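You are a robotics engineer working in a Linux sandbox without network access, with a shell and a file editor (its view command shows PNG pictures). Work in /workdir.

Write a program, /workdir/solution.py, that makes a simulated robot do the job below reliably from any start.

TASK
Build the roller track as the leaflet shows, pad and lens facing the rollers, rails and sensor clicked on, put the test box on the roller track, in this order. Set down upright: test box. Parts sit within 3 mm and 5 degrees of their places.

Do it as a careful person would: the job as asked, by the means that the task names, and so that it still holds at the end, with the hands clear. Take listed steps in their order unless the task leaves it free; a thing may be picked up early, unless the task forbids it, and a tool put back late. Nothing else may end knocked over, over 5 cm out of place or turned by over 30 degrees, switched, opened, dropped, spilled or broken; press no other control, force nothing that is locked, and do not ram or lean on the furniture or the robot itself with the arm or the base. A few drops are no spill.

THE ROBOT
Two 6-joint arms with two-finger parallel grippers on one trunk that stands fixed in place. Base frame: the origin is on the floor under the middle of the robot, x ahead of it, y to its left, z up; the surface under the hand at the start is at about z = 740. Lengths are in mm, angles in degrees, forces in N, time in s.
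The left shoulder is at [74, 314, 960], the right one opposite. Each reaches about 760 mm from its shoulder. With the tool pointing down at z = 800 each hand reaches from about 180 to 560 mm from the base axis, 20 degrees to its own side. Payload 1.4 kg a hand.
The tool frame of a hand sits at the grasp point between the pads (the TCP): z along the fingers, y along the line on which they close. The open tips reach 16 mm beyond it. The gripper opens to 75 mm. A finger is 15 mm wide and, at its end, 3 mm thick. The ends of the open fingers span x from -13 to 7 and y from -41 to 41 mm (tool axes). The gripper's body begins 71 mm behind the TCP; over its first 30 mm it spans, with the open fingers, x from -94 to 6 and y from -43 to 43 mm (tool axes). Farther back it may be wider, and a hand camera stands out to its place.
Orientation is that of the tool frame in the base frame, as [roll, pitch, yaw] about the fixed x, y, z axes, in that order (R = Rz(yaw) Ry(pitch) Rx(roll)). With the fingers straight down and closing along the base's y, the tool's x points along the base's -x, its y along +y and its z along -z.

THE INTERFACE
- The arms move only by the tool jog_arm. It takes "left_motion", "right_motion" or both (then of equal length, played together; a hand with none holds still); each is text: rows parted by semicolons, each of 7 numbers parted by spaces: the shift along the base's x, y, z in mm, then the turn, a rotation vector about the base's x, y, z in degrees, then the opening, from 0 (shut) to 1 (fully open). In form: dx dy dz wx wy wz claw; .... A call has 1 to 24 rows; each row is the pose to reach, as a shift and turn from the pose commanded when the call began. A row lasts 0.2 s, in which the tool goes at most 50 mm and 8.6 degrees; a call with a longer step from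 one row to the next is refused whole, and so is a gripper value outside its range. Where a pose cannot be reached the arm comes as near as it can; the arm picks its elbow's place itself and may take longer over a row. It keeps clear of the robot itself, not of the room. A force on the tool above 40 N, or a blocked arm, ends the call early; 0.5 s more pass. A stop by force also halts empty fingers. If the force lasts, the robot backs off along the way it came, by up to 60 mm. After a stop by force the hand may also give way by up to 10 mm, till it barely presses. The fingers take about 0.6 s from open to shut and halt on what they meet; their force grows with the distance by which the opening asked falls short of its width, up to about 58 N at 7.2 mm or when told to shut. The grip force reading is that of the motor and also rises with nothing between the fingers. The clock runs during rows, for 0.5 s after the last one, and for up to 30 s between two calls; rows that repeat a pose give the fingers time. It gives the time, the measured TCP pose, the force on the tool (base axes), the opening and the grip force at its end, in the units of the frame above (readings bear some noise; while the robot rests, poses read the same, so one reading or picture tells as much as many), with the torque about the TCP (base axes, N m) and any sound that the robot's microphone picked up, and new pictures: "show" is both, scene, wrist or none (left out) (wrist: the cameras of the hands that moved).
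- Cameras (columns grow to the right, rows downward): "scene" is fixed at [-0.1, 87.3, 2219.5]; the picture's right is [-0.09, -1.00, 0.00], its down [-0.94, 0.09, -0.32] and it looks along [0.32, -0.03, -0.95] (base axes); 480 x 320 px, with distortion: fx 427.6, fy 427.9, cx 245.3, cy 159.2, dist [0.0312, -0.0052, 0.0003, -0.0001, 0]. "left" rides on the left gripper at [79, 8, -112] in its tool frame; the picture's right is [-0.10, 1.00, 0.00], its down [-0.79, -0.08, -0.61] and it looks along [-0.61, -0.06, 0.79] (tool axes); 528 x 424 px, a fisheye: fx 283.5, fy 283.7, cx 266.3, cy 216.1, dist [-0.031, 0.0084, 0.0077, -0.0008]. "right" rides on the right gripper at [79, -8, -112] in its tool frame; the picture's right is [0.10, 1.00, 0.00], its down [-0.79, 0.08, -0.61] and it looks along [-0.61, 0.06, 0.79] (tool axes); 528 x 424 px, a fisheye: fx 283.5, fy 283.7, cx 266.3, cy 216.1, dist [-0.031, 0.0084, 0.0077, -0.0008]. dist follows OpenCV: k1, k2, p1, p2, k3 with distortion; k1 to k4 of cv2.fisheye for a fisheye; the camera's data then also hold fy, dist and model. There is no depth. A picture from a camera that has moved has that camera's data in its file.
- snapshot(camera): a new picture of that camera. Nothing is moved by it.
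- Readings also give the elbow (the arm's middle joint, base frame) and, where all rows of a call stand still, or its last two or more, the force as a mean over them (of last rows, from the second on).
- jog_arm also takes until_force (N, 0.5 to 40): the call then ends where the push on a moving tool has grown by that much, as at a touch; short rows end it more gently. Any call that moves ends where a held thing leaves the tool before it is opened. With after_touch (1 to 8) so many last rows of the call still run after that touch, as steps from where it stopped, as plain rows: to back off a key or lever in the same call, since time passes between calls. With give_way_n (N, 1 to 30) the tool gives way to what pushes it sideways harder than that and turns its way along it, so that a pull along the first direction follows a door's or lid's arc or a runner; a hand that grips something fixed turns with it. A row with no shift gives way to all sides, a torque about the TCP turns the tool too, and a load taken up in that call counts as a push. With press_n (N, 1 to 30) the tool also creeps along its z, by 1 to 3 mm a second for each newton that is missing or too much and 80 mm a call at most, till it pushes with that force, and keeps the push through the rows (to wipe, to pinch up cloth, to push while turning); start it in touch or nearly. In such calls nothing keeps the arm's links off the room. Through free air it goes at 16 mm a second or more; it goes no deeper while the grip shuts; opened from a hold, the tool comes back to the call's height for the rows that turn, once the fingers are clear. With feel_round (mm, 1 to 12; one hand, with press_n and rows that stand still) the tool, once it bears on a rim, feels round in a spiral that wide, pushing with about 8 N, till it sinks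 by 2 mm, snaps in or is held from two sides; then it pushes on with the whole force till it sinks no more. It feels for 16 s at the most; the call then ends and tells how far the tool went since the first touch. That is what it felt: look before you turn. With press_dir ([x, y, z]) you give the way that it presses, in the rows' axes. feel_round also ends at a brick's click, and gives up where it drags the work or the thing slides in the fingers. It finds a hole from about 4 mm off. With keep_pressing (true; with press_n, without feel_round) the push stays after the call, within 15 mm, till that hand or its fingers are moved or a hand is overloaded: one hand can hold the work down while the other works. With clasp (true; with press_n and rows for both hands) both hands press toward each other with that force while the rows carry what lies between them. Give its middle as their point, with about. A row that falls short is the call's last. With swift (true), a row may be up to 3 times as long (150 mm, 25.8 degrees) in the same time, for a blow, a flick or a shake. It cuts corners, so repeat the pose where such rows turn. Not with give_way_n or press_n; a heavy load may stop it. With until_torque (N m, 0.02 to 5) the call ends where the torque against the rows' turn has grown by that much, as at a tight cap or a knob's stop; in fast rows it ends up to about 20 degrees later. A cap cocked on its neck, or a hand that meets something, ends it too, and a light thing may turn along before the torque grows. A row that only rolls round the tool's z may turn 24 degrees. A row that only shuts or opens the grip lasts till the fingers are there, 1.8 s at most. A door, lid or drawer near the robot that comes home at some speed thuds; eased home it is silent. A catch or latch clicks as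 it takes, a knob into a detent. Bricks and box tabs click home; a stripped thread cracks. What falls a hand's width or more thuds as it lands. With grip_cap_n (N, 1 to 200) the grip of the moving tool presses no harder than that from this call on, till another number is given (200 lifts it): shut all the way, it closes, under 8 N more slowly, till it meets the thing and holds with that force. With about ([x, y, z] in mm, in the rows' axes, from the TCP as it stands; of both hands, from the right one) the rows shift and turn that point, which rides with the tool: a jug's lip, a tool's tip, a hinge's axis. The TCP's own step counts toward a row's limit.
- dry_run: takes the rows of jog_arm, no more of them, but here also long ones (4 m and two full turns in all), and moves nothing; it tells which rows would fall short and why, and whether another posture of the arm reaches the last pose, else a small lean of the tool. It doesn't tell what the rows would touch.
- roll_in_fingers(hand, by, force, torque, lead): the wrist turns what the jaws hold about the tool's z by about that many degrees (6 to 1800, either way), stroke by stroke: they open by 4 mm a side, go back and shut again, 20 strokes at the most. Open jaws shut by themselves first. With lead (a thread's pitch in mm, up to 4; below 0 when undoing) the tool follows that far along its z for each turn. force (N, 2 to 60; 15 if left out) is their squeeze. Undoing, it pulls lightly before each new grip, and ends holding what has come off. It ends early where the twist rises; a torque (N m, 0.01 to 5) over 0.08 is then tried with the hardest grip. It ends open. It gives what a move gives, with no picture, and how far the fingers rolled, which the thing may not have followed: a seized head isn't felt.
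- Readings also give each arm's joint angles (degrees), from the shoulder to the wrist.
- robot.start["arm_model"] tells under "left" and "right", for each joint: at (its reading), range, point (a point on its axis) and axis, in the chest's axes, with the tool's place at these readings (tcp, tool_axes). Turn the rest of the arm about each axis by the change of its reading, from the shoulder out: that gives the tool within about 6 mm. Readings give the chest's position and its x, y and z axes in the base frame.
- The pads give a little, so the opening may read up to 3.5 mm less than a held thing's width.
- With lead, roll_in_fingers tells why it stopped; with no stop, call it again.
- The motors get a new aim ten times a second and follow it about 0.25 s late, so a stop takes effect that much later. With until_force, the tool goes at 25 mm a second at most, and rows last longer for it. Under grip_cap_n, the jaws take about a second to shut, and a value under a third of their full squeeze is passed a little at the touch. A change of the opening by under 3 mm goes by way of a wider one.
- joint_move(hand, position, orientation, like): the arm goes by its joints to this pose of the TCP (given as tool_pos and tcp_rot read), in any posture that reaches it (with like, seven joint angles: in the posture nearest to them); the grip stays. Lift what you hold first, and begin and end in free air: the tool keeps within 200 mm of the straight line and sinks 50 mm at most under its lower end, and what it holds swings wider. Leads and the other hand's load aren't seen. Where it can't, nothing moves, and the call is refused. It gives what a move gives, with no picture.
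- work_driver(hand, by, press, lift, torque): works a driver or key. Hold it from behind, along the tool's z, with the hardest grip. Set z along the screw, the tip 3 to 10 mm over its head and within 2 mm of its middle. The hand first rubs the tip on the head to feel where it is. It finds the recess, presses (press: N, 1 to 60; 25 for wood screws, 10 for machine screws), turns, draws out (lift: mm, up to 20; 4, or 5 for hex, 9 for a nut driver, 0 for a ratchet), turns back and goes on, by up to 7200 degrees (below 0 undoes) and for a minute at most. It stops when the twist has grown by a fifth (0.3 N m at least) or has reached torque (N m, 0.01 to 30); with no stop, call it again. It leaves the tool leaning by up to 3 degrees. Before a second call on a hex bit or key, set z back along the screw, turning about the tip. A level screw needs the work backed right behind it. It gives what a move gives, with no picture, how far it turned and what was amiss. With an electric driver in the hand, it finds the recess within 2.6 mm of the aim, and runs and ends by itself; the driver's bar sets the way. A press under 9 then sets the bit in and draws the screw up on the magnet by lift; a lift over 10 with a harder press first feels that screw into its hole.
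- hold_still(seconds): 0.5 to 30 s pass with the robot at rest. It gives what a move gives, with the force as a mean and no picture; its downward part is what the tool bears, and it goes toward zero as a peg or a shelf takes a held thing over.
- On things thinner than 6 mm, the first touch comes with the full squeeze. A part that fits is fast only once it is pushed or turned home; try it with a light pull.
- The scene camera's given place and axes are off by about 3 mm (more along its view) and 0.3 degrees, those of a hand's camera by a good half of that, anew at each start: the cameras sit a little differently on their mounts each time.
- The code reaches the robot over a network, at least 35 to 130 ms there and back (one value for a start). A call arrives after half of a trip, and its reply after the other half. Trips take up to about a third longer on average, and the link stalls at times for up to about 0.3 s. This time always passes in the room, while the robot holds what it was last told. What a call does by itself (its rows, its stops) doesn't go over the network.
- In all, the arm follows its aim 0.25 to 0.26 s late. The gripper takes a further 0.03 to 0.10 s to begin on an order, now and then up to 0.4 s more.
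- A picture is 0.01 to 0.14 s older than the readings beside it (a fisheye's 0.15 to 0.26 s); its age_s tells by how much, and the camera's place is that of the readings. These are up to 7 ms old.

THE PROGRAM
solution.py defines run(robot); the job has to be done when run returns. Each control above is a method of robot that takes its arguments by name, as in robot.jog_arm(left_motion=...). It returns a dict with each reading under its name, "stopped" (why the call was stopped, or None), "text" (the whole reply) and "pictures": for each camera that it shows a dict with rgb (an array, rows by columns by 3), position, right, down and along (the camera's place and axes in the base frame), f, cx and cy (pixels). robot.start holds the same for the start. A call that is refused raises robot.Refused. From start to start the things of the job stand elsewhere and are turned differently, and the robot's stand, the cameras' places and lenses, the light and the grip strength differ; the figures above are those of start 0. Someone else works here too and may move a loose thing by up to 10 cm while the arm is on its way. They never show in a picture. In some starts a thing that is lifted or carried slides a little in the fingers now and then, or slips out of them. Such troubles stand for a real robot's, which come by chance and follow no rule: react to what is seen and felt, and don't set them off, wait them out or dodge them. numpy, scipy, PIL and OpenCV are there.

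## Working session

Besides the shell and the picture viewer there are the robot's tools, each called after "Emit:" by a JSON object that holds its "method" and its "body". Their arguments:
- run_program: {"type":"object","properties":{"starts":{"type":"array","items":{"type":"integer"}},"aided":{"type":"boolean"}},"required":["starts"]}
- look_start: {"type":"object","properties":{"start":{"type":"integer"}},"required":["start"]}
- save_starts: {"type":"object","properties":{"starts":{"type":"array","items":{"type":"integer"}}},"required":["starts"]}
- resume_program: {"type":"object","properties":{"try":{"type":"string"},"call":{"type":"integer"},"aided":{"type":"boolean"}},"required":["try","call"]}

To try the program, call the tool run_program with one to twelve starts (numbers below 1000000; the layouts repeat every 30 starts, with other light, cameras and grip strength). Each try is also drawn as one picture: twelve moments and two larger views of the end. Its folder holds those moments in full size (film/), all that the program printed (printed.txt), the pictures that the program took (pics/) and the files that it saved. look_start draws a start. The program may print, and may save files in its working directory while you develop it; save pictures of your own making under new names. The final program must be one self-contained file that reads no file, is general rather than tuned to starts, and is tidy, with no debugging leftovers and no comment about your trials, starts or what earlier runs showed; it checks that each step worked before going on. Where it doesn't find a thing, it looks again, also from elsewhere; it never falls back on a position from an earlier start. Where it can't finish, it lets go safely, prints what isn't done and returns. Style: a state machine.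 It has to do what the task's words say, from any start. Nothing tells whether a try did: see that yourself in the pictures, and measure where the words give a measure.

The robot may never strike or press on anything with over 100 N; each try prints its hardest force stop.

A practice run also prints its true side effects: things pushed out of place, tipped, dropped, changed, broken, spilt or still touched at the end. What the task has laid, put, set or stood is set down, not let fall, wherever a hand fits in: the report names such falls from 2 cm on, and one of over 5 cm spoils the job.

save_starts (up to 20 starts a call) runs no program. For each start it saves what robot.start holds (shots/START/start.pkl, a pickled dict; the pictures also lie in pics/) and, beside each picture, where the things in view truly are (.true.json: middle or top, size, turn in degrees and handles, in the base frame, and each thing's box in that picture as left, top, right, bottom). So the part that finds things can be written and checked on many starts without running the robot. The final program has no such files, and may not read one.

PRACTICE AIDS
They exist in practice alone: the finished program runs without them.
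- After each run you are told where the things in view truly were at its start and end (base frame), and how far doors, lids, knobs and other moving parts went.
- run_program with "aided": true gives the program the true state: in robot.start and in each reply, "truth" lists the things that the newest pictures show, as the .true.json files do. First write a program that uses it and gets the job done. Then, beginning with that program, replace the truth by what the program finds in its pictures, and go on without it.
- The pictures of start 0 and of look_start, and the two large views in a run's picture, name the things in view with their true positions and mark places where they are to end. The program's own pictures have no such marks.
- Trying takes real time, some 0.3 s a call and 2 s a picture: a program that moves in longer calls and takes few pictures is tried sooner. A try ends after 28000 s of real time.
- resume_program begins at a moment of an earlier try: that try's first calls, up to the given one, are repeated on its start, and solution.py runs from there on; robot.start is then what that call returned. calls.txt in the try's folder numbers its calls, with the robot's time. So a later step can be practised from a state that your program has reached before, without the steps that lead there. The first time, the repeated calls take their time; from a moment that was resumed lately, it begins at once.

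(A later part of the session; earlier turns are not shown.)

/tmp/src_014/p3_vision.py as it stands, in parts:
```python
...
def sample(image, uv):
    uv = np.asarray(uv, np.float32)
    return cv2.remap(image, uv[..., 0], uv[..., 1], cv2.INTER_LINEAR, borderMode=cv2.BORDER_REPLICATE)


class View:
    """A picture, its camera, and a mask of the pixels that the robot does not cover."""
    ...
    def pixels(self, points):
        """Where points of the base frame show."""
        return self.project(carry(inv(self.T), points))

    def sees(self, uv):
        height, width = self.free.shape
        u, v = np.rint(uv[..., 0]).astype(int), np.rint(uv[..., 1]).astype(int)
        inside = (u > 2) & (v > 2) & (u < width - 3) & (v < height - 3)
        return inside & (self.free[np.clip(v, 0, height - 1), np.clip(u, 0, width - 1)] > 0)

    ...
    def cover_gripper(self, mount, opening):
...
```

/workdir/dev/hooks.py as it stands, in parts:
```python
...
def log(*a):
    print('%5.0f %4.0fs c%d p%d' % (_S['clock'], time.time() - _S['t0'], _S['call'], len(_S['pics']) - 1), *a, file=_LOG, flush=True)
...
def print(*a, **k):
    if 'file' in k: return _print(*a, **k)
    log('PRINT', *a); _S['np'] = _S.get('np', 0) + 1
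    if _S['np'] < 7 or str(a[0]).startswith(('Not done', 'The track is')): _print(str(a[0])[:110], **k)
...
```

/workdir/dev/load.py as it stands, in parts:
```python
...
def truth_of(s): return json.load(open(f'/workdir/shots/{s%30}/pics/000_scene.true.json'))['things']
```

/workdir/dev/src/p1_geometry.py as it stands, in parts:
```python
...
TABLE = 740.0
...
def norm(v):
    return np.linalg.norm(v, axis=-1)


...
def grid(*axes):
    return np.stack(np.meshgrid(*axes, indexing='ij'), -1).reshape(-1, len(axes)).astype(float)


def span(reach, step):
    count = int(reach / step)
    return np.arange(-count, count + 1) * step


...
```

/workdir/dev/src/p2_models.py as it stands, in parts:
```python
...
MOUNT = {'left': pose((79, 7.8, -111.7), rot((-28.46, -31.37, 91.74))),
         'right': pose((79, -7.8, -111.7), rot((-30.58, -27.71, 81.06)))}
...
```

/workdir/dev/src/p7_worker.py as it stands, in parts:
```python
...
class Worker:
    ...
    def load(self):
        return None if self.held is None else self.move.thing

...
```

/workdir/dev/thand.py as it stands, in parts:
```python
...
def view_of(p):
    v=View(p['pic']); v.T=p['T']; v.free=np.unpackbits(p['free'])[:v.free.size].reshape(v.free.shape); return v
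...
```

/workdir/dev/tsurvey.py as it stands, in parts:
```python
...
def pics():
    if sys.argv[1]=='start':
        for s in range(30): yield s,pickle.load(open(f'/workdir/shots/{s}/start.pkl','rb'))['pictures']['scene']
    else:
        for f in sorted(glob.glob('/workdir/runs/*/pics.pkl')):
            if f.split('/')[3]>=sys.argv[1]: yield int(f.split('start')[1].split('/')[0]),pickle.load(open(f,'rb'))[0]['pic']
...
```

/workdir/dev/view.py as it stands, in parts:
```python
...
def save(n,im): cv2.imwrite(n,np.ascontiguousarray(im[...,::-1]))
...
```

```bash
cd /workdir/dev; cat src/p8_job*; cat hooks.py ed.py build.sh
```

```text
# ---------------------------------------------------------------------------------------------
# The job
# ---------------------------------------------------------------------------------------------

HOVER = 5.0
PATIENCE = 25
LOOKOUTS = [(420, 0), (380, -330), (380, 330), (600, -200), (600, 200), (240, -150), (240, 150), (330, -520), (330, 520)]


class Job(Worker):
    """The state machine: each state is a method that gives the next one.

    survey -> choose -> approach -> grasp -> bring -> align -> find_seat -> push_home -> release -> verify
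    -> choose ... -> review -> finish. Trouble in any state leads to recover.
    """

    def __init__(self, robot):
        super().__init__(robot)
        self.troubles = self.attempts = 0
        self.sought = self.landing = None

    def run(self):
        state = self.survey
        while state and self.troubles < PATIENCE + 8:
            try:
                state = state()
            except (Trouble, self.robot.Refused) as trouble:
                print(f'{state.__name__}: {trouble}')
                self.troubles += 1
                state = self.recover if self.troubles < PATIENCE + 5 else self.let_go
        undone = [kind.name for kind, seats in leaflet_steps() for seat in seats if not self.site.filled(seat)]
        print('Not done: ' + ', '.join(undone) if undone else 'The track is built and the test box is on it.')

    def scene(self):
        for hand in SIDE:
            self.park(hand)
        return View(self.robot.snapshot(camera='scene')['pictures']['scene'])

    def survey(self):
        """Maps all that is not built in; what the scene camera does not show is sought with the hands."""
        site, view, before = self.site, self.scene(), self.site.things
        site.things, site.cradle = [t for t in before if t.seat is not None or site.rests_in(site.frame, t)], None
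        take_stock(site, view)
        for x, y in [holder[:2, 3] for holder in [site.cradle] if holder is not None] + LOOKOUTS:
            if site.missing() or site.frame is None:
                take_stock(site, self.look_at(np.array([x, y, TABLE]), 380))
        if site.frame is None:
            print('The frame is not found.')
            return self.finish
        for hand, arm in self.arms.items():
            if not arm.sightings.places:
                self.fix_on_frame(self.look_at(site.frame[:3, 3], 320, [hand]))
        return self.choose

    def choose(self):
        site = self.site
        kind, seats = site.open_step()
        loose = [thing for thing in site.things if thing.seat is None]
        if kind is None:
            return self.review
        if self.troubles >= PATIENCE or not any(thing.kind is kind for thing in loose):
            return self.finish
        if not all(thing.facing_known for thing in loose):
            return self.inspect
        self.move, self.attempts = None, 0
        for thing in loose:
            if self.move is None and thing.kind is not kind and (
                    site.in_the_way(thing) or kind is RAIL and len(seats) == 2 and gets_hemmed_in(site, thing)):
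                self.move, _ = plan_move(site, [thing], dict(leaflet_steps())[thing.kind][0], aside=True)
        if self.move is None:
            seat = max(seats, key=lambda s: norm((site.frame @ s)[:2, 3] - loose[0].T[:2, 3])) if kind.round else seats[0]
            self.move, _ = plan_move(site, [thing for thing in loose if thing.kind is kind], seat)
        if self.move is None:
            print(f'There is no way to place the {kind.name}.')
            return self.finish
        self.sought = self.move.thing
        return self.approach

    def inspect(self):
        """Looks at a part from close by, to tell its front from its back."""
        thing, rays = next(thing for thing in self.site.things if not thing.facing_known), []
        self.sought = thing
        while not thing.facing_known:
            if len(rays) == 4:
                raise Trouble(f'the front of the {thing.kind.name} is not seen')
            self.find(self.look_at(thing.T[:3, 3] + (0, 0, thing.kind.half[2]), 190, unlike=rays), thing)
            rays.append(self.arm.ray())
        return self.choose

    def approach(self):
        move = self.move
        self.take_turn(move.hand)
        self.arm.claw = move.opening / FULL_OPENING
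        planned = move.thing.T @ move.pick
        self.travel(backed(planned, LOOK_HEIGHT))
        view = self.arm.look()
        return self.grasp if self.still_there(view, planned, True) and not self.neighbours_moved(view) else self.choose

    def still_there(self, view, planned, wide):
        """Finds the part that is to be picked up: whether the planned grasp still fits it."""
        self.find(view, self.move.thing, wide)
        return self.move.thing.facing_known and close(planned, self.move.thing.T @ self.move.pick, 14, 6)

    def grasp(self):
        arm, move, thing = self.arm, self.move, self.move.thing
        planned = thing.T @ move.pick
        if not arm.reaches(planned):
            self.site.shunned[arm.hand].append(planned)
            self.troubles += 0.25
            return self.choose
        tips = carry(planned, grid([-7, 7], [-move.opening / 2, move.opening / 2], [16]))
        clearance = carry(thing.T, thing.kind.skin)[:, 2].max() + 9 - tips[:, 2].min()
        for _ in range(4):
            arm.move(backed(thing.T @ move.pick, clearance))
            if not self.still_there(arm.look(), planned, False):
                arm.move(backed(arm.true(), 40))
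                return self.choose
            off = untwist(inv(backed(thing.T @ move.pick, clearance)) @ arm.true())
            log('   hover', off)
            if abs(off[1]) < 0.35 * thing.kind.gap and norm(off[:3]) < 5 and norm(off[3:]) < 2.5:
                break
        for attempt in range(4):
            arm.move(thing.T @ move.pick, step=12)
            log('   down', untwist(inv(thing.T @ move.pick) @ arm.true()))
            if close(thing.T @ move.pick, arm.true(), 3 + attempt, 6):
                break
        else:
            raise Trouble('the fingers are held up above the part')
        off = untwist(inv(thing.T @ move.pick) @ arm.true()) * (1, 0, 1, 0, 1, 0)
        arm.set_opening(0, grip_cap_n=thing.kind.squeeze)
        self.check_grip()
        self.held = self.gripped = inv(move.grasp @ twist(off))
        arm.move(raised(arm.true(), LOOK_HEIGHT), step=20)
        self.check_grip()
        return self.bring

    def bring(self):
        """Carries the part to its place. If it has slid in the fingers, the end of the move is planned anew."""
        move = self.move
        self.travel(self.tool_for(move.thing.kind.entry + 35), 0.8)
        self.check_grip()
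        self.measure(wide=True)
        if close(inv(move.grasp), self.held, 6, 4) and strain(move.hand, self.arm.reading_for(self.tool_for(0))) < 60:
            return self.align
        self.move = plan_ending(self.site, move, self.held, move.seat) or move
        return self.align if close(self.move.place, move.place, 20, 15) else self.bring

    def measure(self, wide=False):
        """Looks at the held part and at what it is to go into; gives its feet's offsets from their places."""
        site, move, view = self.site, self.move, self.arm.look()
        self.check_grip()
        self.find_in_hand(view, wide)
        if move.seat is not None or site.rests_in(site.frame, Thing(move.thing.kind, move.rest)):
            self.fix_on_frame(view, wide)
        elif move.thing.kind.round:
            before = inv(site.cradle)
            self.find_cradle(view)
            move.place, move.rest = site.cradle @ before @ move.place, site.cradle @ before @ move.rest
        part, feet = self.arm.true() @ self.held, move.thing.kind.feet
        off = (carry(part, feet) - carry(move.place, feet)) @ move.rest[:3, :3]
        log('   feet', *off, 'turn', difference(move.place, part)[3:] @ move.rest[:3, :3])
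        return off

    def tool_for(self, height):
        """The pose of the tool that has the held part at a height over its place."""
        return raised(self.move.place, height) @ inv(self.held)

    def steer(self, shift=(0, 0)):
        """Brings the held part just over its seat, or by a shift beside it, and notes the aim that lands it there."""
        arm, move, kind = self.arm, self.move, self.move.thing.kind
        aside = pose(move.rest[:3, :2] @ shift)
        for attempt in range(6):
            arm.move(aside @ self.tool_for(kind.entry + HOVER), 12)
            off = np.abs(self.measure() - (*shift, kind.entry + HOVER)).max(0)
            if (off < np.array([*kind.aim, 4]) * (1 + 0.15 * attempt)).all():
                break
        if off.max() > 7:
            raise Trouble(f'the {kind.name} does not come over its seat')
        self.landing = raised(arm.aim_for(aside @ self.tool_for(0), friction=kind is not RAIL), kind.entry) @ self.held
        arm.clicked = False

    def align(self):
        kind = self.move.thing.kind
        if self.move.seat is None and not kind.round:
            return self.set_down
        self.steer()
        return self.find_pins if kind is RAIL else self.find_post if kind is SENSOR else self.push_home

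    def rub(self, rows, size, depths, forces):
        """Wiggles the part about the pose landing, with the depth and the push going from one value to another."""
        kind = self.move.thing.kind
        k, fraction = np.arange(rows), np.linspace(0, 1, rows)
        waves = np.c_[np.sin(3 * np.pi * fraction if kind.click else 1.4 * k), np.sin(1.4 * k), np.sin(0.85 * k)]
        waves = np.vstack([waves * size * kind.wiggle, np.zeros((2, 3))])
        depth, force = (np.interp(np.r_[fraction, 1, 1], (0, 0.8), values) for values in (depths, forces))
        shifts = np.c_[waves[:, :2], -depth] @ self.move.rest[:3, :3].T
        aims = displaced(self.landing, np.c_[shifts, waves[:, 2:] * (0, 0, 1)]) @ inv(self.held)
        with suppress(Trouble):     # a blocked arm only ends the push; the look that follows tells how it went
            self.arm.play(np.array([self.arm.loaded(aim, push) for aim, push in zip(aims, force)]))

    def correct_landing(self, x=1, y=1, yaw=1):
        """Takes the error that the arm is seen to make out of landing, along the chosen axes of the seat."""
        R, error = self.move.rest[:3, :3], difference(self.arm.true() @ self.held, self.move.place)
        self.landing = displaced(self.landing, np.r_[R @ (error[:3] @ R * (x, y, 0)), 0, 0, yaw * error[5]])

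    def ease_off(self, height):
        self.arm.aim_at(raised(self.landing, height) @ inv(self.held))

    def push_home(self):
        """Lowers a part that does not click into its seat. Once its slots guide it, it only has to sit right across."""
        kind, depth = self.move.thing.kind, 0
        for attempt in range(5):
            self.rub(8, 1, (depth, kind.entry), (0, 4 if kind.round else 2))
            off = self.measure()
            height, astray = off[:, 2].max(), norm(off[:, :2].mean(0) * kind.play)
            guided = height < max(kind.entry / 2, 5)
            if guided and (attempt == 4 or height < 5 + 2 * attempt and astray < 1.3 + 0.2 * attempt):
                return self.release
            self.correct_landing(*(kind.play + (kind is BOX,) if guided else ()))
            depth = kind.entry - 8 if guided else -HOVER
            self.ease_off(-depth)
        raise Trouble(f'the {kind.name} does not go home')

    def find_pins(self):
        """Rubs a rail over its pins with a light push till it drops onto them."""
        move, entry = self.move, self.move.thing.kind.entry
        for _ in range(4):
            self.rub(22, 1, (0, 0), (1, 3.5))
            off = self.measure()
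            self.correct_landing()
            if off[:, 2].min() < entry - 4 and np.abs(off[:, :2]).max() > 5:
                raise Trouble('the rail is beside its pins')
            if self.arm.clicked or off[:, 2].max() < entry - 4.5:
                return self.click_home if close(move.place, move.rest, 5, 2) else self.release
            self.ease_off(HOVER * (off[:, 2].min() > entry - 3))
        raise Trouble('the rail does not find its pins')

    def find_post(self):
        """Lowers the sensor onto its post. Where it stays on top, it is tried a little to one side."""
        arm, move = self.arm, self.move
        across = np.cross((move.place @ move.grasp)[:3, 1], (0, 0, 1)) @ move.rest[:3, :2]
        for shift in (1.8, -1.8, 0, 3.3, -3.3, 0):
            arm.aim_at(raised(self.landing, -SENSOR.entry - 1) @ inv(self.held), 4)
            off = self.measure()
            if arm.clicked or off[0, 2] < 5.5 and norm(off[0, :2]) < 5:
                return self.click_home
            arm.move(raised(arm.true(), SENSOR.entry + HOVER + 2 - off[0, 2]), 8)
            self.steer(shift * across)
        raise Trouble('the sensor does not find its post')

    def click_home(self):
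        entry = self.move.thing.kind.entry
        for force in (5, 8, 12):
            if not self.arm.clicked:
                self.rub(8, 0.3, (entry, entry), (force - 4, force))
        return self.release

    def set_down(self):
        """Stands a part on the table."""
        self.arm.move(self.tool_for(12), 12)
        self.arm.aim_at(self.arm.loaded(self.arm.aim_for(self.tool_for(-2)), 3), 6)
        return self.release

    def release(self):
        arm, move = self.arm, self.move
        arm.aim_at(raised(arm.aim_for(arm.true()), -3))
        move.thing.T, self.held = move.rest, None
        arm.set_opening(move.opening)
        arm.move(backed(arm.true(), LOOK_HEIGHT), step=20)
        return self.press_home if move.seat is not None and move.thing.kind.click and not arm.clicked else self.verify

    def press_home(self):
        """Presses with the shut fingertips on a part that is on its pins but has not clicked."""
        arm, move = self.arm, self.move
        top = carry(move.rest, (move.grasp[0, 3], 0, move.thing.kind.half[2]))
        tool = pose(top, (move.place @ move.grasp)[:3, :3]) @ pose((0, 0, -18))
        arm.set_opening(0, grip_cap_n=10)
        for _ in range(2):
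            arm.move(raised(tool, 22), 12)
            self.fix_on_frame(arm.look())
        aim = arm.aim_for(tool)
        for force in (4, 8, 12, 16, 20, 24):
            if not arm.clicked:
                with suppress(Trouble):
                    arm.aim_at(arm.loaded(aim, force), 6)
                log('   press', force, difference(tool, arm.true()))
        arm.aim_at(aim)
        arm.move(raised(tool, 30))
        arm.claw = move.opening / FULL_OPENING
        arm.move(backed(move.place @ move.grasp, LOOK_HEIGHT))
        return self.verify

    def verify(self):
        """Looks at the part that was let go. One that is not in its place stays loose and is picked up again."""
        self.find(self.arm.look(), self.move.thing)
        return self.judge

    def judge(self):
        move, thing = self.move, self.move.thing
        off = carry(thing.T, thing.kind.feet) - carry(move.rest, thing.kind.feet)
        log('seated', untwist(inv(move.rest) @ thing.T))
        if move.seat is None:
            return self.choose
        if thing.kind.click and self.arm.clicked or norm(off[:, :2].mean(0)) < 2.4 + 0.3 * thing.misses and np.abs(off[:, 2]).max() < 4:
            thing.seat, thing.T = move.seat, pose((*off[:, :2].mean(0), 0)) @ self.site.frame @ move.seat
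        else:
            print(f'The {thing.kind.name} is not in its place.')
            thing.misses += 1
            self.troubles += 1
        return self.choose

    def recover(self):
        arm = self.arm
        if self.load() and self.gripping():
            self.attempts += 1
            arm.move(raised(arm.true(), 45 * (arm.true()[2, 3] < TABLE + 170)), 8)
            if self.attempts % 3 == 0 or self.troubles >= PATIENCE:
                self.move.thing.misses += 1
                self.site.shunned[arm.hand].append(self.move.place @ self.move.grasp)
                self.move = plan_ending(self.site, self.move, self.held) or self.move
            return self.bring
        self.held = None
        if self.move and self.move.hand == arm.hand and not arm.parked:
            self.site.shunned[arm.hand].append(self.move.thing.T @ self.move.pick)
            with suppress(Trouble):
                arm.set_opening(max(self.move.opening, arm.opening))
                arm.move(backed(arm.true(), 50 * (arm.true()[2, 3] < TABLE + 130)))
        return self.finish if self.troubles >= PATIENCE else self.look_again if self.sought else self.survey

    def look_again(self):
        """Seeks the part in hand at its last place from two other sides, before all is mapped anew."""
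        thing, rays, self.sought = self.sought, [self.arm.ray()], None
        for distance in (240, 300):
            view = self.look_at(thing.T[:3, 3], distance, unlike=rays)
            rays.append(self.arm.ray())
            try:
                self.find(view, thing)
            except Trouble:
                continue
            return self.judge if self.move and self.move.thing is thing and close(self.move.rest, thing.T, 25, 25) else self.choose
        self.site.things.remove(thing)
        return self.survey

    def review(self):
        """With the hands clear, checks in the scene picture that the coloured parts are still in their places."""
        view = self.scene()
        seen, _ = fit_on_table(view, self.site.model(self.site.frame)[0], [self.site.frame])
        view.T = self.site.frame @ inv(seen) @ view.T
        for thing in self.site.things:
            if thing.kind is not ROLLER and colour_share(view, thing.kind, thing.T, self.hiders(view, [thing])) < 0.2:
                thing.seat, self.sought = None, thing
                raise Trouble(f'the {thing.kind.name} has left its place')

    def let_go(self):
        """The last resort: lowers what is held till it touches something, and opens."""
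        arm = self.arm
        if self.load():
            lowest = carry(arm.true() @ self.held, self.load().kind.skin)[:, 2].min()
            with suppress(Trouble):
                arm.aim_at(raised(arm.aim, TABLE - lowest - 10), 5, until_force=10)
            self.held = None
            arm.set_opening(self.move.opening)
            arm.move(backed(arm.true(), LOOK_HEIGHT))
        return self.finish

    def finish(self):
        for hand in SIDE:
            self.park(hand)


def run(robot):
    Job(robot).run()


# ======================= development hooks (not in the final program) =======================
import pickle, time, traceback, os, json
np.set_printoptions(precision=1, suppress=True, linewidth=220)
_LOG = open('log.txt', 'w') if os.path.basename(os.path.dirname(os.getcwd())) == 'runs' else open(os.devnull, 'w')
_S = dict(clock=0, call=0, pics=[], fits=[], t0=time.time(), sight=[], truth=None)
def log(*a):
    print('%5.0f %4.0fs c%d p%d' % (_S['clock'], time.time() - _S['t0'], _S['call'], len(_S['pics']) - 1), *a, file=_LOG, flush=True)
_print = print
def print(*a, **k):
    if 'file' in k: return _print(*a, **k)
    log('PRINT', *a); _S['np'] = _S.get('np', 0) + 1
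    if _S['np'] < 7 or str(a[0]).startswith(('Not done', 'The track is')): _print(str(a[0])[:110], **k)
class _Spy:
    def __init__(s, r): s._r = r; s.start = r.start; s.Refused = r.Refused
    def __getattr__(s, n):
        f = getattr(s._r, n)
        def g(**k):
            r = f(**k); _S['call'] += 1; _S['clock'] = r.get('clock', _S['clock'])
            if 'truth' in r:
                _S['truth'] = r['truth']
            if n == 'snapshot': _S['pics'].append(dict(cam=k['camera'], pic=r['pictures'][k['camera']], fits=[], truth=r.get('truth'), step=_S.get('state')))
            extra = [l for l in r['text'].split('\n') if not l.startswith(('left', 'right', 'chest', 'clock', 'stops so', 'stopped in')) and n == 'jog_arm' or l.startswith('heard')]
            _S['last'] = r
            if extra or r.get('stopped'): log('REPLY', r.get('stopped'), extra)
            return r
        return g
def _state():
    j = _S['job']; s = j.site; m = j.move
    return dict(frame=s.frame, cradle=s.cradle, leaflet=s.leaflet, things=[(t.kind.name, t.T, t.seat) for t in s.things], held=j.held, target=m and s.things.index(m.thing) if m and m.thing in s.things else None, place=m and m.place)
_init = Job.__init__
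def _init2(self, robot): _S['job'] = self; _init(self, robot)
Job.__init__ = _init2
_look = Arm.look
def _look2(self):
    v = _look(self); _S['pics'][-1].update(free=np.packbits(v.free), T=v.T, read=self.read, aim=self.aim, opening=self.opening, mount=self.mount, state=_state()); return v
Arm.look = _look2
_anchor = Arm.anchor
def _anchor2(self, view, T):
    _S['pics'][-1].update(T0=view.T, T=T); _anchor(self, view, T)
Arm.anchor = _anchor2
_best = best_fit
def best_fit(view, shape, starts, expected, about, spread, others=(), **k):
    f = _best(view, shape, starts, expected, about, spread, others, **k)
    d = untwist(inv(about) @ f.M @ inv(expected) @ about)
    if _S['pics']:
        P, uv, n = visible_edges(view, shape, f.M, others)
        w = soft_match(*edges_near(view, uv, n, 3), .7)[1] if len(P) else np.zeros(0)
        _S['pics'][-1]['fits'].append(dict(uv=uv.astype('f4'), w=w.astype('f4'), M=f.M, expected=expected))
    log('      fit n%d %.2f of %d' % (len(shape.points), f.share, f.count), d)
    return f
for _n in [n for n in 'survey choose inspect approach grasp bring align find_pins click_home find_post let_go push_home set_down release recover finish verify press_home review put_by give_up look_again judge'.split() if hasattr(Job, n)]:
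    def _w(f):
        def g(self):
            m = self.move; _S['state'] = f.__name__
            log('STATE', f.__name__, *((m.thing.kind.name, m.hand, 'seat' if m.seat is not None else 'via', m.thing.T[:3, 3], m.place[:3, 3], 'tool', (m.thing.T@m.pick)[:3, 2], (m.place@m.grasp)[:3, 2], 'grasp', m.grasp[:3, 3], m.grasp[:3, 2]) if f.__name__ == 'approach' else ()))
            return f(self)
        g.__name__ = f.__name__
        return g
    setattr(Job, _n, _w(getattr(Job, _n)))
_run = run
def run(robot):
    cv2.setNumThreads(1); _S['start'] = int(os.getcwd().split('start')[-1].split('_')[0]); _S['truth'] = robot.start.get('truth')
    try: _run(_Spy(robot))
    except Exception: log('CRASH', traceback.format_exc()); _print('CRASH')
    log('END')
    pickle.dump(_S['pics'], open('pics.pkl', 'wb'))
def edit(p,*pairs):
    p='/workdir/dev/'+p if p.endswith('.py') else __import__('glob').glob(f'/workdir/dev/src/{p}_*.py')[0]
    s=open(p).read()
    for pair in pairs:
        if len(pair)==2:
            a,b=pair; assert s.count(a)>=1,(p,a); s=s.replace(a,b)
        else:
            a,z,b=pair; i=s.index(a); j=s.index(z,i+1) if z else len(s); s=s[:i]+b+s[j:]
    open(p,'w').write(s)
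#!/bin/bash
# build.sh [extra dev files...]; 'final' builds without hooks
cd /workdir/dev
if [ "$1" = final ]; then cat src/p*.py | grep -v '^ *log(' > ../solution.py; else cat src/p*.py hooks.py "$@" > ../solution.py; fi
python3 -m py_compile ../solution.py && wc -l ../solution.py
```

```bash
cd /workdir/dev; cat load.py pp.py lg.sh thand.py tplan.py tsurvey.py; ls ../runs | tail -30; ls ../shots | head -40
```

```text
import os; os.environ['OMP_NUM_THREADS']='1';os.environ['OPENBLAS_NUM_THREADS']='1'
import sys,pickle,json,glob,time; sys.path.insert(0,'/workdir/dev')
import view as vw
log=lambda *a:None
for _f in sorted(glob.glob('/workdir/dev/src/p*.py'))+['/workdir/dev/truthsite.py']: exec(compile(open(_f).read(),_f,'exec'))
np.set_printoptions(precision=2,suppress=True,linewidth=200)
def truth_of(s): return json.load(open(f'/workdir/shots/{s%30}/pics/000_scene.true.json'))['things']
# pp.py run:pic[:colour] ... raw|overlay|colour map, env S scale, C crop (in rotated picture)
from load import *
s=float(os.environ.get('S',1)); crop=eval(os.environ.get('C','None')); ims=[]; cache={}
for a in sys.argv[1:]:
    r,i,*c=a.split(':'); n,st=r.split('_')
    if r not in cache: cache[r]=pickle.load(open(f'/workdir/runs/{n}_start{st}/pics.pkl','rb'))
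    p=cache[r][int(i)]; im=p['pic']['rgb']
    if c and c[0]!='raw':
        v=View(p['pic'])
        if 'T' in p: v.T=p['T']; v.free=np.unpackbits(p['free'])[:v.free.size].reshape(v.free.shape)
        im=np.dstack([colours(v)[k]*255 for k in (c*3)[:3]]).astype('u1')
    im=cv2.resize(im,None,fx=s,fy=s,interpolation=cv2.INTER_CUBIC)
    if not c:
      for k,f in enumerate(p['fits'][-int(os.environ.get('N',3)):]):
        for uv,w in zip(f['uv'],f['w']):
            cv2.circle(im,tuple(np.rint(((uv+.5)*s-.5)*16).astype(int).tolist()),10,((0,255,0),(0,255,255),(255,255,0))[k%3] if w>.5 else (255,0,0),-1,cv2.LINE_AA,4)
    if p['cam']!='scene': im=im[::-1,::-1]
    if crop: im=im[int(crop[1]*s):int(crop[3]*s),int(crop[0]*s):int(crop[2]*s)]
    im=np.ascontiguousarray(im); cv2.putText(im,a,(4,16),0,.55,(255,0,255),2); ims.append(im)
H=max(i.shape[0] for i in ims);W=max(i.shape[1] for i in ims)
ims=[np.pad(i,((0,H-i.shape[0]),(0,W-i.shape[1]),(0,0))) for i in ims]
vw.save('/tmp/a.png',vw.grid(ims,min(len(ims),max(1,1600//W))))
#!/bin/bash
# lg.sh RUN_START pattern before after [nth]
f=/workdir/runs/${1%_*}_start${1#*_}/log.txt
n=$(grep -n -- "$2" $f | sed -n "${5:-1}p" | cut -d: -f1)
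sed -n "$((n-$3>0?n-$3:1)),$((n+$4))p" $f | sed -E 's/^ *([0-9]+) +[0-9]+s (c[0-9]+) /\1 \2 /; s/STATE //; s/; the commanded pose is now the measured one//g; s/REPLY (.*) \[.stopped.*/REPLY \1/' | tr -s ' ' | grep -vE "${X:-zzzz}" | cut -c1-${W:-170}
from load import *
def view_of(p):
    v=View(p['pic']); v.T=p['T']; v.free=np.unpackbits(p['free'])[:v.free.size].reshape(v.free.shape); return v
def site_of(s):
    site=Site(); site.frame,site.cradle,site.leaflet=s['frame'],s['cradle'],s['leaflet']; site.things=[Thing(KINDS[n],T,seat) for n,T,seat in s['things']]; return site
if __name__=='__main__':
  name=sys.argv[1]
  for r in sys.argv[2:]:
    n,st=r.split('_'); P=pickle.load(open(f'/workdir/runs/{n}_start{st}/pics.pkl','rb')); first=None
    fr=[o for o in truth_of(int(st)) if o['name']=='roller track'][0]; F=flat(*fr['top'][:2],-90)
    for i,p in enumerate(P):
        s=p.get('state')
        if not s or s['held'] is None: first=None; continue
        if name not in s['things'][s['target']][0] or 'T0' not in p: continue
        k=KINDS[s['things'][s['target']][0]]; site=site_of(s); th=site.things[s['target']]
        if first is None: first=s['held']; held={}; cnt=0; print(r,i,'grasp z',inv(first)[:3,2],'y',inv(first)[:3,1])
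        cnt+=1
        if cnt>4: continue
        v=view_of(p); about=inv(p['mount']); tool=F@inv(s['frame'])@p['T']@about
        c=[np.array(o['centre']) for o in p['truth'] if o['name']==k.name]
        if not c: continue
        c=min(c,key=lambda c:norm(c-(tool@first)[:3,3]))
        others=[(site.model(site.frame,th)[0],inv(v.T)@site.frame)]
        err=lambda H:((tool@H)[:3,3]-c)@F[:3,:3]
        out=[err(first)]
        for j,sp in enumerate([(1,1,1,.5,.8,.5),(5,1.5,5,.5,5,.5)]):
            f=refine(v,k.shape,about@held.get(j,first),about@first,about,sp,others); held[j]=p['mount']@f.M
            out+=['|',err(held[j]),'%.1f %.2f'%(untwist(held[j]@inv(first))[4],f.share)]
        np.set_printoptions(precision=1,sign=' '); print('  ',i,*out)
import load
from load import *
if os.environ.get('V'): load.log=print
for s in map(int,sys.argv[1:]) if sys.argv[1:] else range(30):
    site=site_from_truth(truth_of(s),s); out=[];t0=time.time()
    for n in range(30):
        kind,seats=site.open_step()
        if kind is None: break
        way=[t for t in site.things if t.seat is None and t.kind is not kind and (site.in_the_way(t) or kind is RAIL and len(seats)==2 and gets_hemmed_in(site,t))]
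        if way: m,c=plan_move(site,way[:1],[x for k,x in leaflet_steps() if k is way[0].kind][0][0],True)
        else:
            seat=max(seats,key=lambda x:norm((site.frame@x)[:2,3]-site.cradle[:2,3])) if kind.round else seats[0]
            m,c=plan_move(site,[t for t in site.things if t.kind is kind and t.seat is None],seat)
        if m is None:
            out.append('FAIL:'+kind.name); t=[t for t in site.things if t.kind is kind and t.seat is None][0]; t.seat=seat;t.T=site.frame@seat; continue
        le=lambda T:'%d%s'%(round(np.degrees(np.arccos(min(1,-T[2,2])))),'t%d'%round(np.degrees(np.arcsin(abs(T[2,1])))) if abs(T[2,1])>.05 else '')
        if c>14 or not m.thing.kind.round: out.append('%s%s%s%d(%s/%s)'%(m.thing.kind.name.split()[-1][:3] if m.thing.kind is not BRAKE else 'brk',m.hand[0].upper(),'' if m.seat is not None else '>',c,le(m.thing.T@m.pick),le(m.place@m.grasp)))
        m.thing.seat=m.seat; m.thing.T=site.frame@m.seat if m.seat is not None else m.rest
        if m.thing.kind.round: m.thing.T=flat(*m.thing.T[:2,3],np.degrees(np.arctan2(-m.thing.T[0,1],m.thing.T[1,1])),m.thing.T[2,3])
    print(s,n,'%.0fs'%(time.time()-t0),' '.join(out),flush=True)
from load import *
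def pics():
    if sys.argv[1]=='start':
        for s in range(30): yield s,pickle.load(open(f'/workdir/shots/{s}/start.pkl','rb'))['pictures']['scene']
    else:
        for f in sorted(glob.glob('/workdir/runs/*/pics.pkl')):
            if f.split('/')[3]>=sys.argv[1]: yield int(f.split('start')[1].split('/')[0]),pickle.load(open(f,'rb'))[0]['pic']
def err(T,true,sym=180):
    if T is None: return 'None'
    d=difference(true,T); a=(yaw_of(T)-yaw_of(true)+sym/2)%sym-sym/2
    return '%.0f/%.0f'%(norm(d[:2]),a)
for s,p in pics():
    t0=time.time(); v=View(p); m=colour_maps(v); site=site_from_truth(truth_of(s),s%30)
    F=find_frame(v,m); L=find_leaflet(v,m); out=['F',err(F,site.frame,360),'L',err(L,site.leaflet,360)]
    if L is not None: cover_block(v,L,(-212,0,0),(212,297,0))
    C=find_cradle(v,m); out+=['C',err(C,site.cradle)]
    if C is not None:
        out.append(''.join({None:'-',ROLLER:'r',BRAKE:'B'}[roller_at(v,m,C@pose((x,0,26)))] for x in SLOT_X))
        cover_block(v,C,(-145,-78,0),(145,78,38))
    for k,n in((STOP,1),(RAIL,2),(BOX,1),(SENSOR,1)):
        out.append(k.name.split()[1])
        for sc,T in find_blocks(v,m,k,n):
            t=min([t for t in site.things if t.kind is k],key=lambda t:norm(t.T[:3,3]-T[:3,3])); out.append('%.2f:'%sc+err(T,t.T))
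    print(s,'%.0fs'%(time.time()-t0),*out,flush=True)
014_start22
014_start3
014_start4
014_start8
015_start20
016_start20
017_start31
017_start32
017_start35
017_start36
017_start37
017_start39
017_start40
017_start41
017_start42
017_start43
017_start44
017_start47
018_start32
018_start35
018_start42
018_start45
018_start46
018_start48
018_start49
018_start51
018_start53
018_start55
018_start56
018_start59
0
1
10
11
12
13
14
15
16
17
18
19
2
20
21
22
23
24
25
26
27
28
29
3
4
5
6
7
8
9
```

```bash
cd /workdir/dev; cat > tgrey.py <<'E'
from thand import *
for r in sys.argv[1:]:
    n,st=r.split('_'); P=pickle.load(open(f'/workdir/runs/{n}_start{st}/pics.pkl','rb'))
    out={}
    for i,p in enumerate(P):
        v=view_of(p) if 'T' in p else View(p['pic'])
        uv = v.pixels(grid(range(200, 700, 10), span(500, 10), [TABLE])); ok=v.sees(uv)
        if ok.sum()==0: out.setdefault(p['cam'],[]).append((i,0,9,9,0)); continue
        table = sample(v.smooth, uv[ok][None])[0]
        g = np.median(table[table.sum(1) >= np.percentile(table.sum(1), 35)], 0)
        out.setdefault(p['cam'],[]).append((i,ok.sum(),np.log(g[0]/g[1]),np.log(g[2]/g[1]),g[1]))
    for c,o in out.items():
        o=np.array(o); m=np.median(o[:,2:],0)
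        print(r,c,len(o),'first',o[0,1:],'median',m,'G range',np.percentile(o[:,4],[0,10,90,100]),'outl',[(int(x[0]),int(x[1]),*np.round(x[2:4]-m[:2],2).tolist(),int(x[4])) for x in o if norm(x[2:4]-m[:2])>.08][:6])
E
python3 tgrey.py 018_32 018_35 018_45 018_46 018_49 018_59 018_53
```

```text
018_32 scene 2 first [5008.      0.09   -0.05  144.63] median [  0.1   -0.05 145.82] G range [144.63 144.87 146.78 147.02] outl []
018_32 left 111 first [1754.     -0.02    0.02  135.57] median [ -0.     0.02 125.4 ] G range [ 67.75  79.44 150.35 170.86] outl [(25, 592, 0.1, 0.02, 124), (30, 546, 0.09, -0.21, 122), (31, 495, 0.09, -0.22, 104), (36, 443, 0.11, -0.29, 109), (37, 1445, 0.08, -0.06, 114), (38, 1150, 0.14, -0.09, 120)]
018_32 right 19 first [1607.     -0.05    0.04  138.97] median [ -0.07   0.03 138.97] G range [103.12 115.28 152.53 157.8 ] outl [(80, 1057, 0.07, 0.04, 117), (81, 1045, 0.08, 0.03, 119), (82, 1038, 0.09, 0.03, 128), (83, 1006, 0.1, 0.06, 103), (84, 1113, -0.03, 0.09, 109)]
018_35 scene 2 first [5015.      0.03   -0.01  153.17] median [  0.03  -0.01 153.67] G range [153.17 153.27 154.06 154.16] outl []
018_35 left 45 first [2700.      0.03   -0.01  168.18] median [  0.04  -0.   148.27] G range [107.84 122.16 159.49 168.18] outl []
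018_35 right 65 first [2084.     -0.      0.01  166.75] median [  0.     0.03 153.72] G range [120.14 135.52 191.34 235.38] outl [(72, 1337, 0.07, -0.05, 163), (84, 1784, 0.11, 0.11, 138), (85, 1778, 0.11, 0.11, 133), (91, 1810, 0.06, 0.07, 134), (92, 1806, 0.06, 0.06, 130), (101, 1206, -0.01, 0.17, 120)]
018_45 scene 2 first [4968.      0.02   -0.03  164.62] median [  0.02  -0.03 166.8 ] G range [164.62 165.06 168.54 168.98] outl []
018_45 left 93 first [2012.      0.03   -0.05  174.02] median [  0.03  -0.05 151.53] G range [129.49 140.72 165.63 175.68] outl []
018_45 right 41 first [2004.      0.05   -0.03  155.42] median [  0.05  -0.01 155.42] G range [ 72.19  81.2  171.7  181.42] outl [(110, 666, -0.05, 0.2, 104), (118, 663, -0.02, 0.08, 77)]
018_46 scene 1 first [5050.     -0.03   -0.01  166.51] median [ -0.03  -0.01 166.51] G range [166.51 166.51 166.51 166.51] outl []
018_46 left 65 first [1974.     -0.05    0.    175.03] median [ -0.03   0.02 142.07] G range [120.57 130.04 160.91 175.03] outl [(8, 1493, 0.09, 0.02, 142), (9, 1489, 0.09, 0.0, 147), (10, 1489, 0.09, 0.01, 136), (11, 1485, 0.1, 0.01, 135), (12, 1397, 0.03, -0.12, 120)]
018_46 right 73 first [2025.     -0.01   -0.01  156.81] median [ -0.01   0.03 123.47] G range [ 29.48  35.96 143.27 156.81] outl [(4, 740, 0.08, -0.06, 129), (81, 1487, 0.06, -0.08, 117), (89, 468, -0.35, 0.63, 36), (90, 470, -0.07, 0.28, 47), (93, 442, -0.54, 0.72, 31), (96, 420, -0.56, 0.76, 29)]
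018_49 scene 2 first [5003.     -0.05   -0.02  153.47] median [ -0.05  -0.02 154.65] G range [153.47 153.71 155.59 155.83] outl []
018_49 left 75 first [1995.     -0.06   -0.01  149.26] median [ -0.06  -0.01 139.2 ] G range [ 85.8  117.19 151.91 166.6 ] outl [(35, 676, 0.09, 0.03, 148), (40, 666, 0.09, -0.03, 152), (41, 576, 0.11, -0.05, 126), (56, 2544, -0.03, 0.12, 90), (57, 2566, -0.04, 0.14, 85)]
018_49 right 46 first [2120.     -0.15    0.05  152.73] median [ -0.16   0.07 150.34] G range [ 77.78  88.92 184.26 197.56] outl [(90, 716, -0.07, 0.21, 136), (93, 726, -0.07, 0.05, 91), (94, 699, -0.07, 0.05, 77), (95, 703, -0.08, 0.0, 99), (96, 707, -0.1, -0.01, 103), (97, 679, -0.05, 0.09, 85)]
018_59 scene 1 first [5050.     -0.05    0.04  146.41] median [ -0.05   0.04 146.41] G range [146.41 146.41 146.41 146.41] outl []
018_59 left 53 first [2026.     -0.03    0.02  158.21] median [ -0.02   0.01 153.8 ] G range [126.67 138.41 162.91 168.54] outl []
018_59 right 6 first [2870.     -0.05    0.03  169.99] median [ -0.05   0.03 159.43] G range [  0.    66.75 175.96 176.04] outl [(59, 0, 9.05, 8.97, 0)]
018_53 scene 2 first [5029.     -0.03   -0.01  157.91] median [ -0.03  -0.01 158.66] G range [157.91 158.06 159.27 159.42] outl []
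018_53 left 64 first [2425.     -0.01   -0.03  153.87] median [ -0.01  -0.02 153.  ] G range [125.66 138.03 168.15 175.8 ] outl [(71, 2110, -0.01, 0.09, 132), (72, 2113, -0.01, 0.08, 125)]
018_53 right 33 first [2216.     -0.01   -0.02  167.36] median [ -0.01  -0.02 157.11] G range [137.22 148.33 171.16 182.46] outl []
```

```bash
cd /workdir/dev; ls ../runs/018_start46 ../runs/018_start46/pics | head -20; cat > t.py <<'E'
from thand import *
ims=[]
for s in range(30):
    st=pickle.load(open(f'/workdir/shots/{s}/start.pkl','rb')); o=[]
    for h in ('left','right'):
        v=View(st['pictures'][h]); v.cover_gripper(MOUNT[h],75)
        uv = v.pixels(grid(range(200, 700, 10), span(500, 10), [TABLE])); ok=v.sees(uv)
        table = sample(v.smooth, uv[ok][None])[0]
        g = np.median(table[table.sum(1) >= np.percentile(table.sum(1), 35)], 0)
        c=np.log((table[:,[0,2]]+4)/(table[:,[1]]+4)); c0=np.log(g[[0,2]]/g[1]); near=norm(c-c0)<.08
        o+=[ok.sum(),c0,np.median(c[near],0),round(near.mean(),2),int(g[1])]
    print(s,*o)
E
python3 t.py
```

```text
../runs/018_start46:
calls.txt
film
film.png
log.txt
pics
pics.pkl
printed.txt
solution.py

../runs/018_start46/pics:
000_left.json
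000_left.png
000_right.json
000_right.png
000_scene.json
000_scene.png
004_scene.json
004_scene.png
008_left.json
0 2788 [-0.   -0.06] [-0.01 -0.06] 0.78 173 4004 [-0.01 -0.05] [-0.02 -0.05] 0.74 155
1 2944 [-0.03  0.03] [-0.03  0.04] 0.85 158 3969 [-0.05  0.05] [-0.06  0.05] 0.81 178
2 3827 [ 0.   -0.01] [-0.01 -0.01] 0.78 180 3907 [-0.02  0.01] [-0.03  0.  ] 0.78 171
3 3850 [-0.03 -0.01] [-0.03 -0.  ] 0.78 169 3975 [-0.03  0.  ] [-0.04  0.01] 0.81 161
4 4036 [ 0.01 -0.02] [ 0.01 -0.03] 0.88 137 3959 [ 0.   -0.01] [-0.01 -0.  ] 0.8 188
5 3065 [ 0.01 -0.04] [ 0.   -0.04] 0.88 196 3954 [ 0.01 -0.04] [-0.01 -0.04] 0.78 193
6 3330 [-0.01 -0.02] [-0.01 -0.02] 0.83 209 3664 [-0.05  0.02] [-0.05  0.03] 0.81 164
7 3671 [ 0. -0.] [-0.    0.01] 0.77 186 3949 [ 0.01 -0.06] [ 0.01 -0.06] 0.8 195
8 4047 [-0.05  0.01] [-0.05  0.02] 0.84 180 3885 [-0.03 -0.  ] [-0.04 -0.  ] 0.83 183
9 3897 [-0.03  0.  ] [-0.03  0.  ] 0.84 194 3892 [-0.06  0.03] [-0.07  0.03] 0.73 194
10 2821 [ 0.07 -0.09] [ 0.06 -0.09] 0.82 157 3928 [ 0.08 -0.15] [ 0.06 -0.15] 0.79 144
11 2945 [ 0.03 -0.03] [ 0.02 -0.03] 0.73 149 3998 [-0.   -0.03] [-0.   -0.03] 0.76 153
12 3124 [ 0.05 -0.06] [ 0.05 -0.06] 0.9 196 3940 [-0.   -0.04] [-0.01 -0.04] 0.85 193
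13 3011 [ 0.   -0.01] [-0. -0.] 0.82 150 3966 [ 0.01 -0.  ] [-0.   -0.01] 0.78 168
14 2823 [-0.02  0.03] [-0.03  0.04] 0.72 131 3914 [-0.02  0.04] [-0.03  0.05] 0.8 166
15 2872 [-0.02 -0.04] [-0.03 -0.04] 0.74 175 3866 [-0.01 -0.02] [-0.02 -0.02] 0.77 176
16 2829 [-0.04  0.  ] [-0.06 -0.01] 0.78 155 3113 [ 0.01 -0.09] [ 0.01 -0.09] 0.85 141
17 3231 [-0.07  0.02] [-0.07  0.01] 0.83 187 3973 [-0.09  0.02] [-0.09  0.02] 0.81 194
18 3155 [-0.01 -0.01] [-0.02 -0.  ] 0.85 175 4053 [ 0.   -0.02] [-0.   -0.02] 0.77 171
19 2933 [-0.01 -0.05] [-0.02 -0.05] 0.84 147 3957 [-0.05 -0.02] [-0.05 -0.03] 0.78 140
20 3486 [-0.03  0.01] [-0.03  0.  ] 0.82 163 3925 [ 0.02 -0.02] [ 0.   -0.02] 0.74 151
21 3020 [-0.02  0.01] [-0.04  0.02] 0.66 163 3900 [-0.01  0.  ] [-0.02  0.  ] 0.82 179
22 4039 [-0.   -0.08] [-0.01 -0.08] 0.87 143 3958 [ 0.01 -0.1 ] [ 0.  -0.1] 0.81 162
23 4005 [-0.02 -0.04] [-0.02 -0.04] 0.82 180 3909 [ 0.01 -0.05] [ 0.   -0.05] 0.77 190
24 3887 [-0.   -0.05] [-0.01 -0.06] 0.83 164 3923 [-0.04 -0.04] [-0.05 -0.04] 0.78 201
25 2782 [-0.03 -0.05] [-0.04 -0.04] 0.68 163 3880 [-0.03 -0.04] [-0.04 -0.04] 0.8 176
26 3008 [ 0.01 -0.05] [ 0.   -0.05] 0.88 164 3850 [ 0.03 -0.06] [ 0.01 -0.06] 0.77 158
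27 3838 [-0.02 -0.02] [-0.03 -0.02] 0.8 163 3945 [ 0.02 -0.05] [ 0.01 -0.05] 0.77 167
28 2750 [-0.02 -0.06] [-0.03 -0.06] 0.76 174 3917 [ 0.   -0.07] [-0.01 -0.06] 0.74 134
29 3322 [-0.01 -0.04] [-0.01 -0.04] 0.82 158 3888 [ 0.   -0.02] [-0.01 -0.02] 0.8 152
```

```bash
cd /workdir/dev; cat > t.py <<'E'
from thand import *
import collections
R=collections.defaultdict(list)
for s in range(30):
    for o in truth_of(s):
        c=o.get('centre') or o.get('top')
        R[o['name']].append(c)
for k,v in R.items():
    v=np.array(v); print(k,len(v),v.min(0),v.max(0))
print([ (s,o['centre']) for s in range(30) for o in truth_of(s) if o.get('centre') and o['centre'][0]<260])
E
python3 t.py; S=2.5 python3 pp.py 018_59:0:raw
```

```text
track roller 180 [205. 126. 766.] [667. 481. 766.]
brake roller 30 [289. 153. 766.] [501. 466. 766.]
end stop 30 [ 262. -541.  771.] [754.  45. 771.]
guide rail 60 [ 179. -432.  753.] [622. 148. 753.]
photo sensor 30 [ 205. -494.  765.] [671. 114. 765.]
test box 30 [ 245. -521.  775.] [ 580. -155.  775.]
roller track 30 [ 405. -141.  796.] [555. 109. 796.]
roller cradle 29 [330. 167. 754.] [542. 460. 754.]
leaflet 4 [ 670. -196.  873.] [727. -28. 873.]
[(1, [213.0, -123.0, 753.0]), (3, [248.0, -70.0, 753.0]), (4, [247.0, 192.0, 766.0]), (4, [210.0, -167.0, 753.0]), (4, [255.0, -74.0, 753.0]), (5, [256.0, -146.0, 753.0]), (8, [242.0, -46.0, 753.0]), (9, [209.0, 349.0, 766.0]), (9, [250.0, 342.0, 766.0]), (9, [196.0, -10.0, 753.0]), (14, [248.0, 99.0, 753.0]), (18, [240.0, 8.0, 753.0]), (20, [227.0, 69.0, 753.0]), (22, [250.0, -143.0, 753.0]), (23, [253.0, -336.0, 765.0]), (24, [205.0, 213.0, 766.0]), (24, [247.0, 212.0, 766.0]), (24, [205.0, -204.0, 765.0]), (26, [245.0, -376.0, 775.0]), (29, [179.0, 125.0, 753.0]), (29, [248.0, 113.0, 753.0]),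 (29, [209.0, -151.0, 765.0])]
```

View /tmp/a.png

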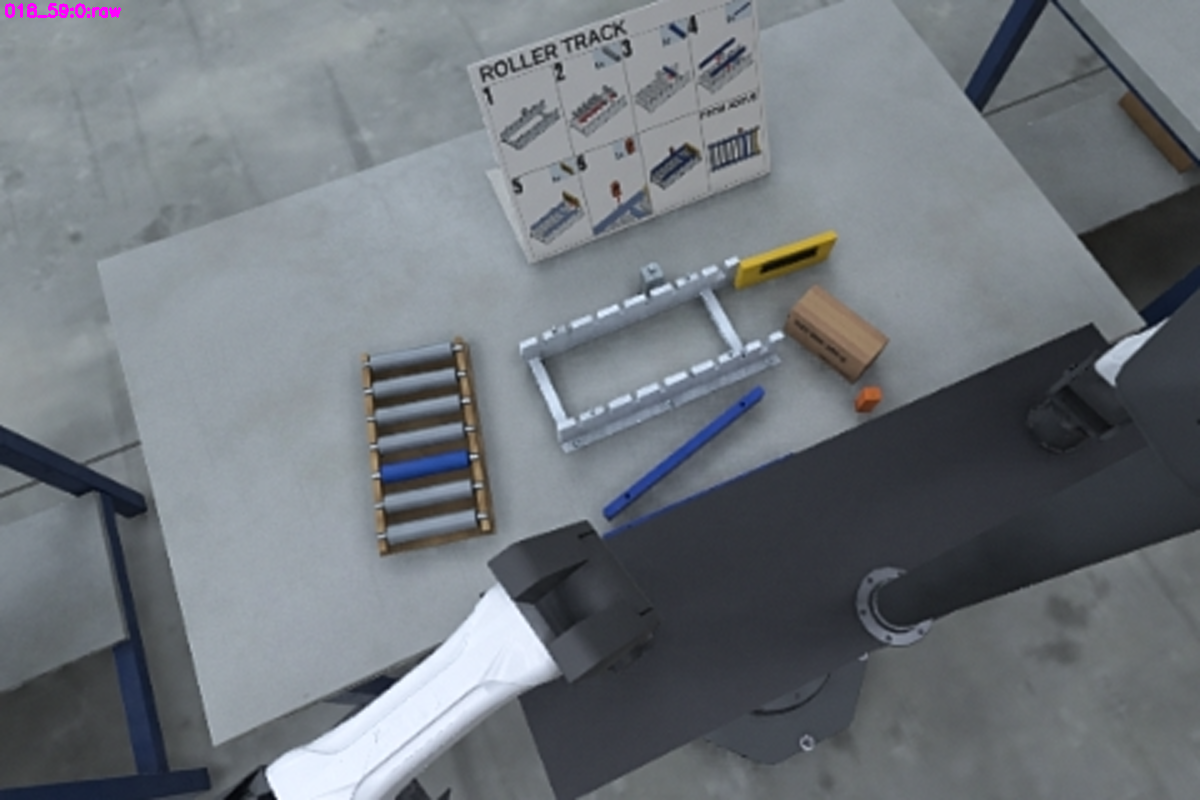

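```bash
cd /workdir/dev; cat > t.py <<'E'
from thand import *
from scipy.optimize import least_squares
P=pickle.load(open('/workdir/runs/018_start59/pics.pkl','rb'))
v=View(P[0]['pic'])
for px in [(100,260),(215,745),(890,0),(1135,315),(480,130)]:
    r=least_squares(lambda p:v.pixels(np.array([[p[0],p[1],740]]))[0]-np.array(px)/2.5,[400,0]); print(px,r.x)
print(v.T[:3,3])
E
python3 t.py; grep -h "found" ../runs/01[78]_*/log.txt | awk '{print $6,$7,$8}' | sort -k3 -n | awk '{k=$1" "$2; a[k]=a[k]" "$3} END{for(k in a)print k,a[k]}' | cut -c1-260
```

```text
(100, 260) [899.43 787.78]
(215, 745) [153.18 795.11]
(890, 0) [ 860.03 -599.69]
(1135, 315) [ 167.06 -594.71]
(480, 130) [895.74 169.72]
[ -30.   347.3 1812.2]
test box  0.55 0.55 0.55 0.56 0.56 0.57 0.57 0.57 0.57 0.57 0.57 0.57 0.58 0.58 0.58 0.58 0.58 0.59 0.59 0.59 0.6 0.61 0.65 0.67 0.7
photo sensor  0.43 0.45 0.48 0.5 0.51 0.51 0.54 0.54 0.54 0.55 0.56 0.56 0.56 0.56 0.57 0.58 0.58 0.59 0.6 0.6 0.6 0.6 0.6 0.63 0.64
end stop  0.51 0.51 0.51 0.51 0.52 0.52 0.52 0.52 0.53 0.53 0.53 0.55 0.55 0.55 0.55 0.56 0.56 0.56 0.56 0.59 0.6 0.6 0.64 0.68 0.68
guide rail  0.39 0.54 0.54 0.55 0.57 0.6 0.6 0.61 0.61 0.61 0.63 0.64 0.65 0.65 0.65 0.66 0.66 0.66 0.67 0.67 0.68 0.68 0.68 0.69 0.69 0.7 0.7 0.7 0.7 0.7 0.7 0.71 0.71 0.71 0.72 0.72 0.72 0.72 0.73 0.74 0.74 0.74 0.74 0.74 0.74 0.75 0.75 0.77 0.77 0.77
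```

```bash
cd /workdir/dev; cat > t.py <<'E'
from thand import *
ims=[]
for s in range(0,30):
    st=pickle.load(open(f'/workdir/shots/{s}/start.pkl','rb'))
    v=View(st['pictures']['scene'])
    xs=np.arange(1000,50,-6.);ys=np.arange(900,-900,-6.)
    uv=v.pixels(grid(xs,ys,[740]).reshape(len(xs),len(ys),3))
    im=sample(v.rgb,uv)*v.sees(uv)[...,None].astype('u1')
    for y in (-600,0,600): im[:,int((900-y)/6)]=(255,0,0)
    for x in (150,850): im[int((1000-x)/6)]=(255,0,0)
    im=np.ascontiguousarray(im); cv2.putText(im,str(s),(4,16),0,.55,(255,0,255),2); ims.append(im)
vw.save('/tmp/a.png',vw.grid(ims,5))
E
python3 t.py
```

```text
(no output)
```

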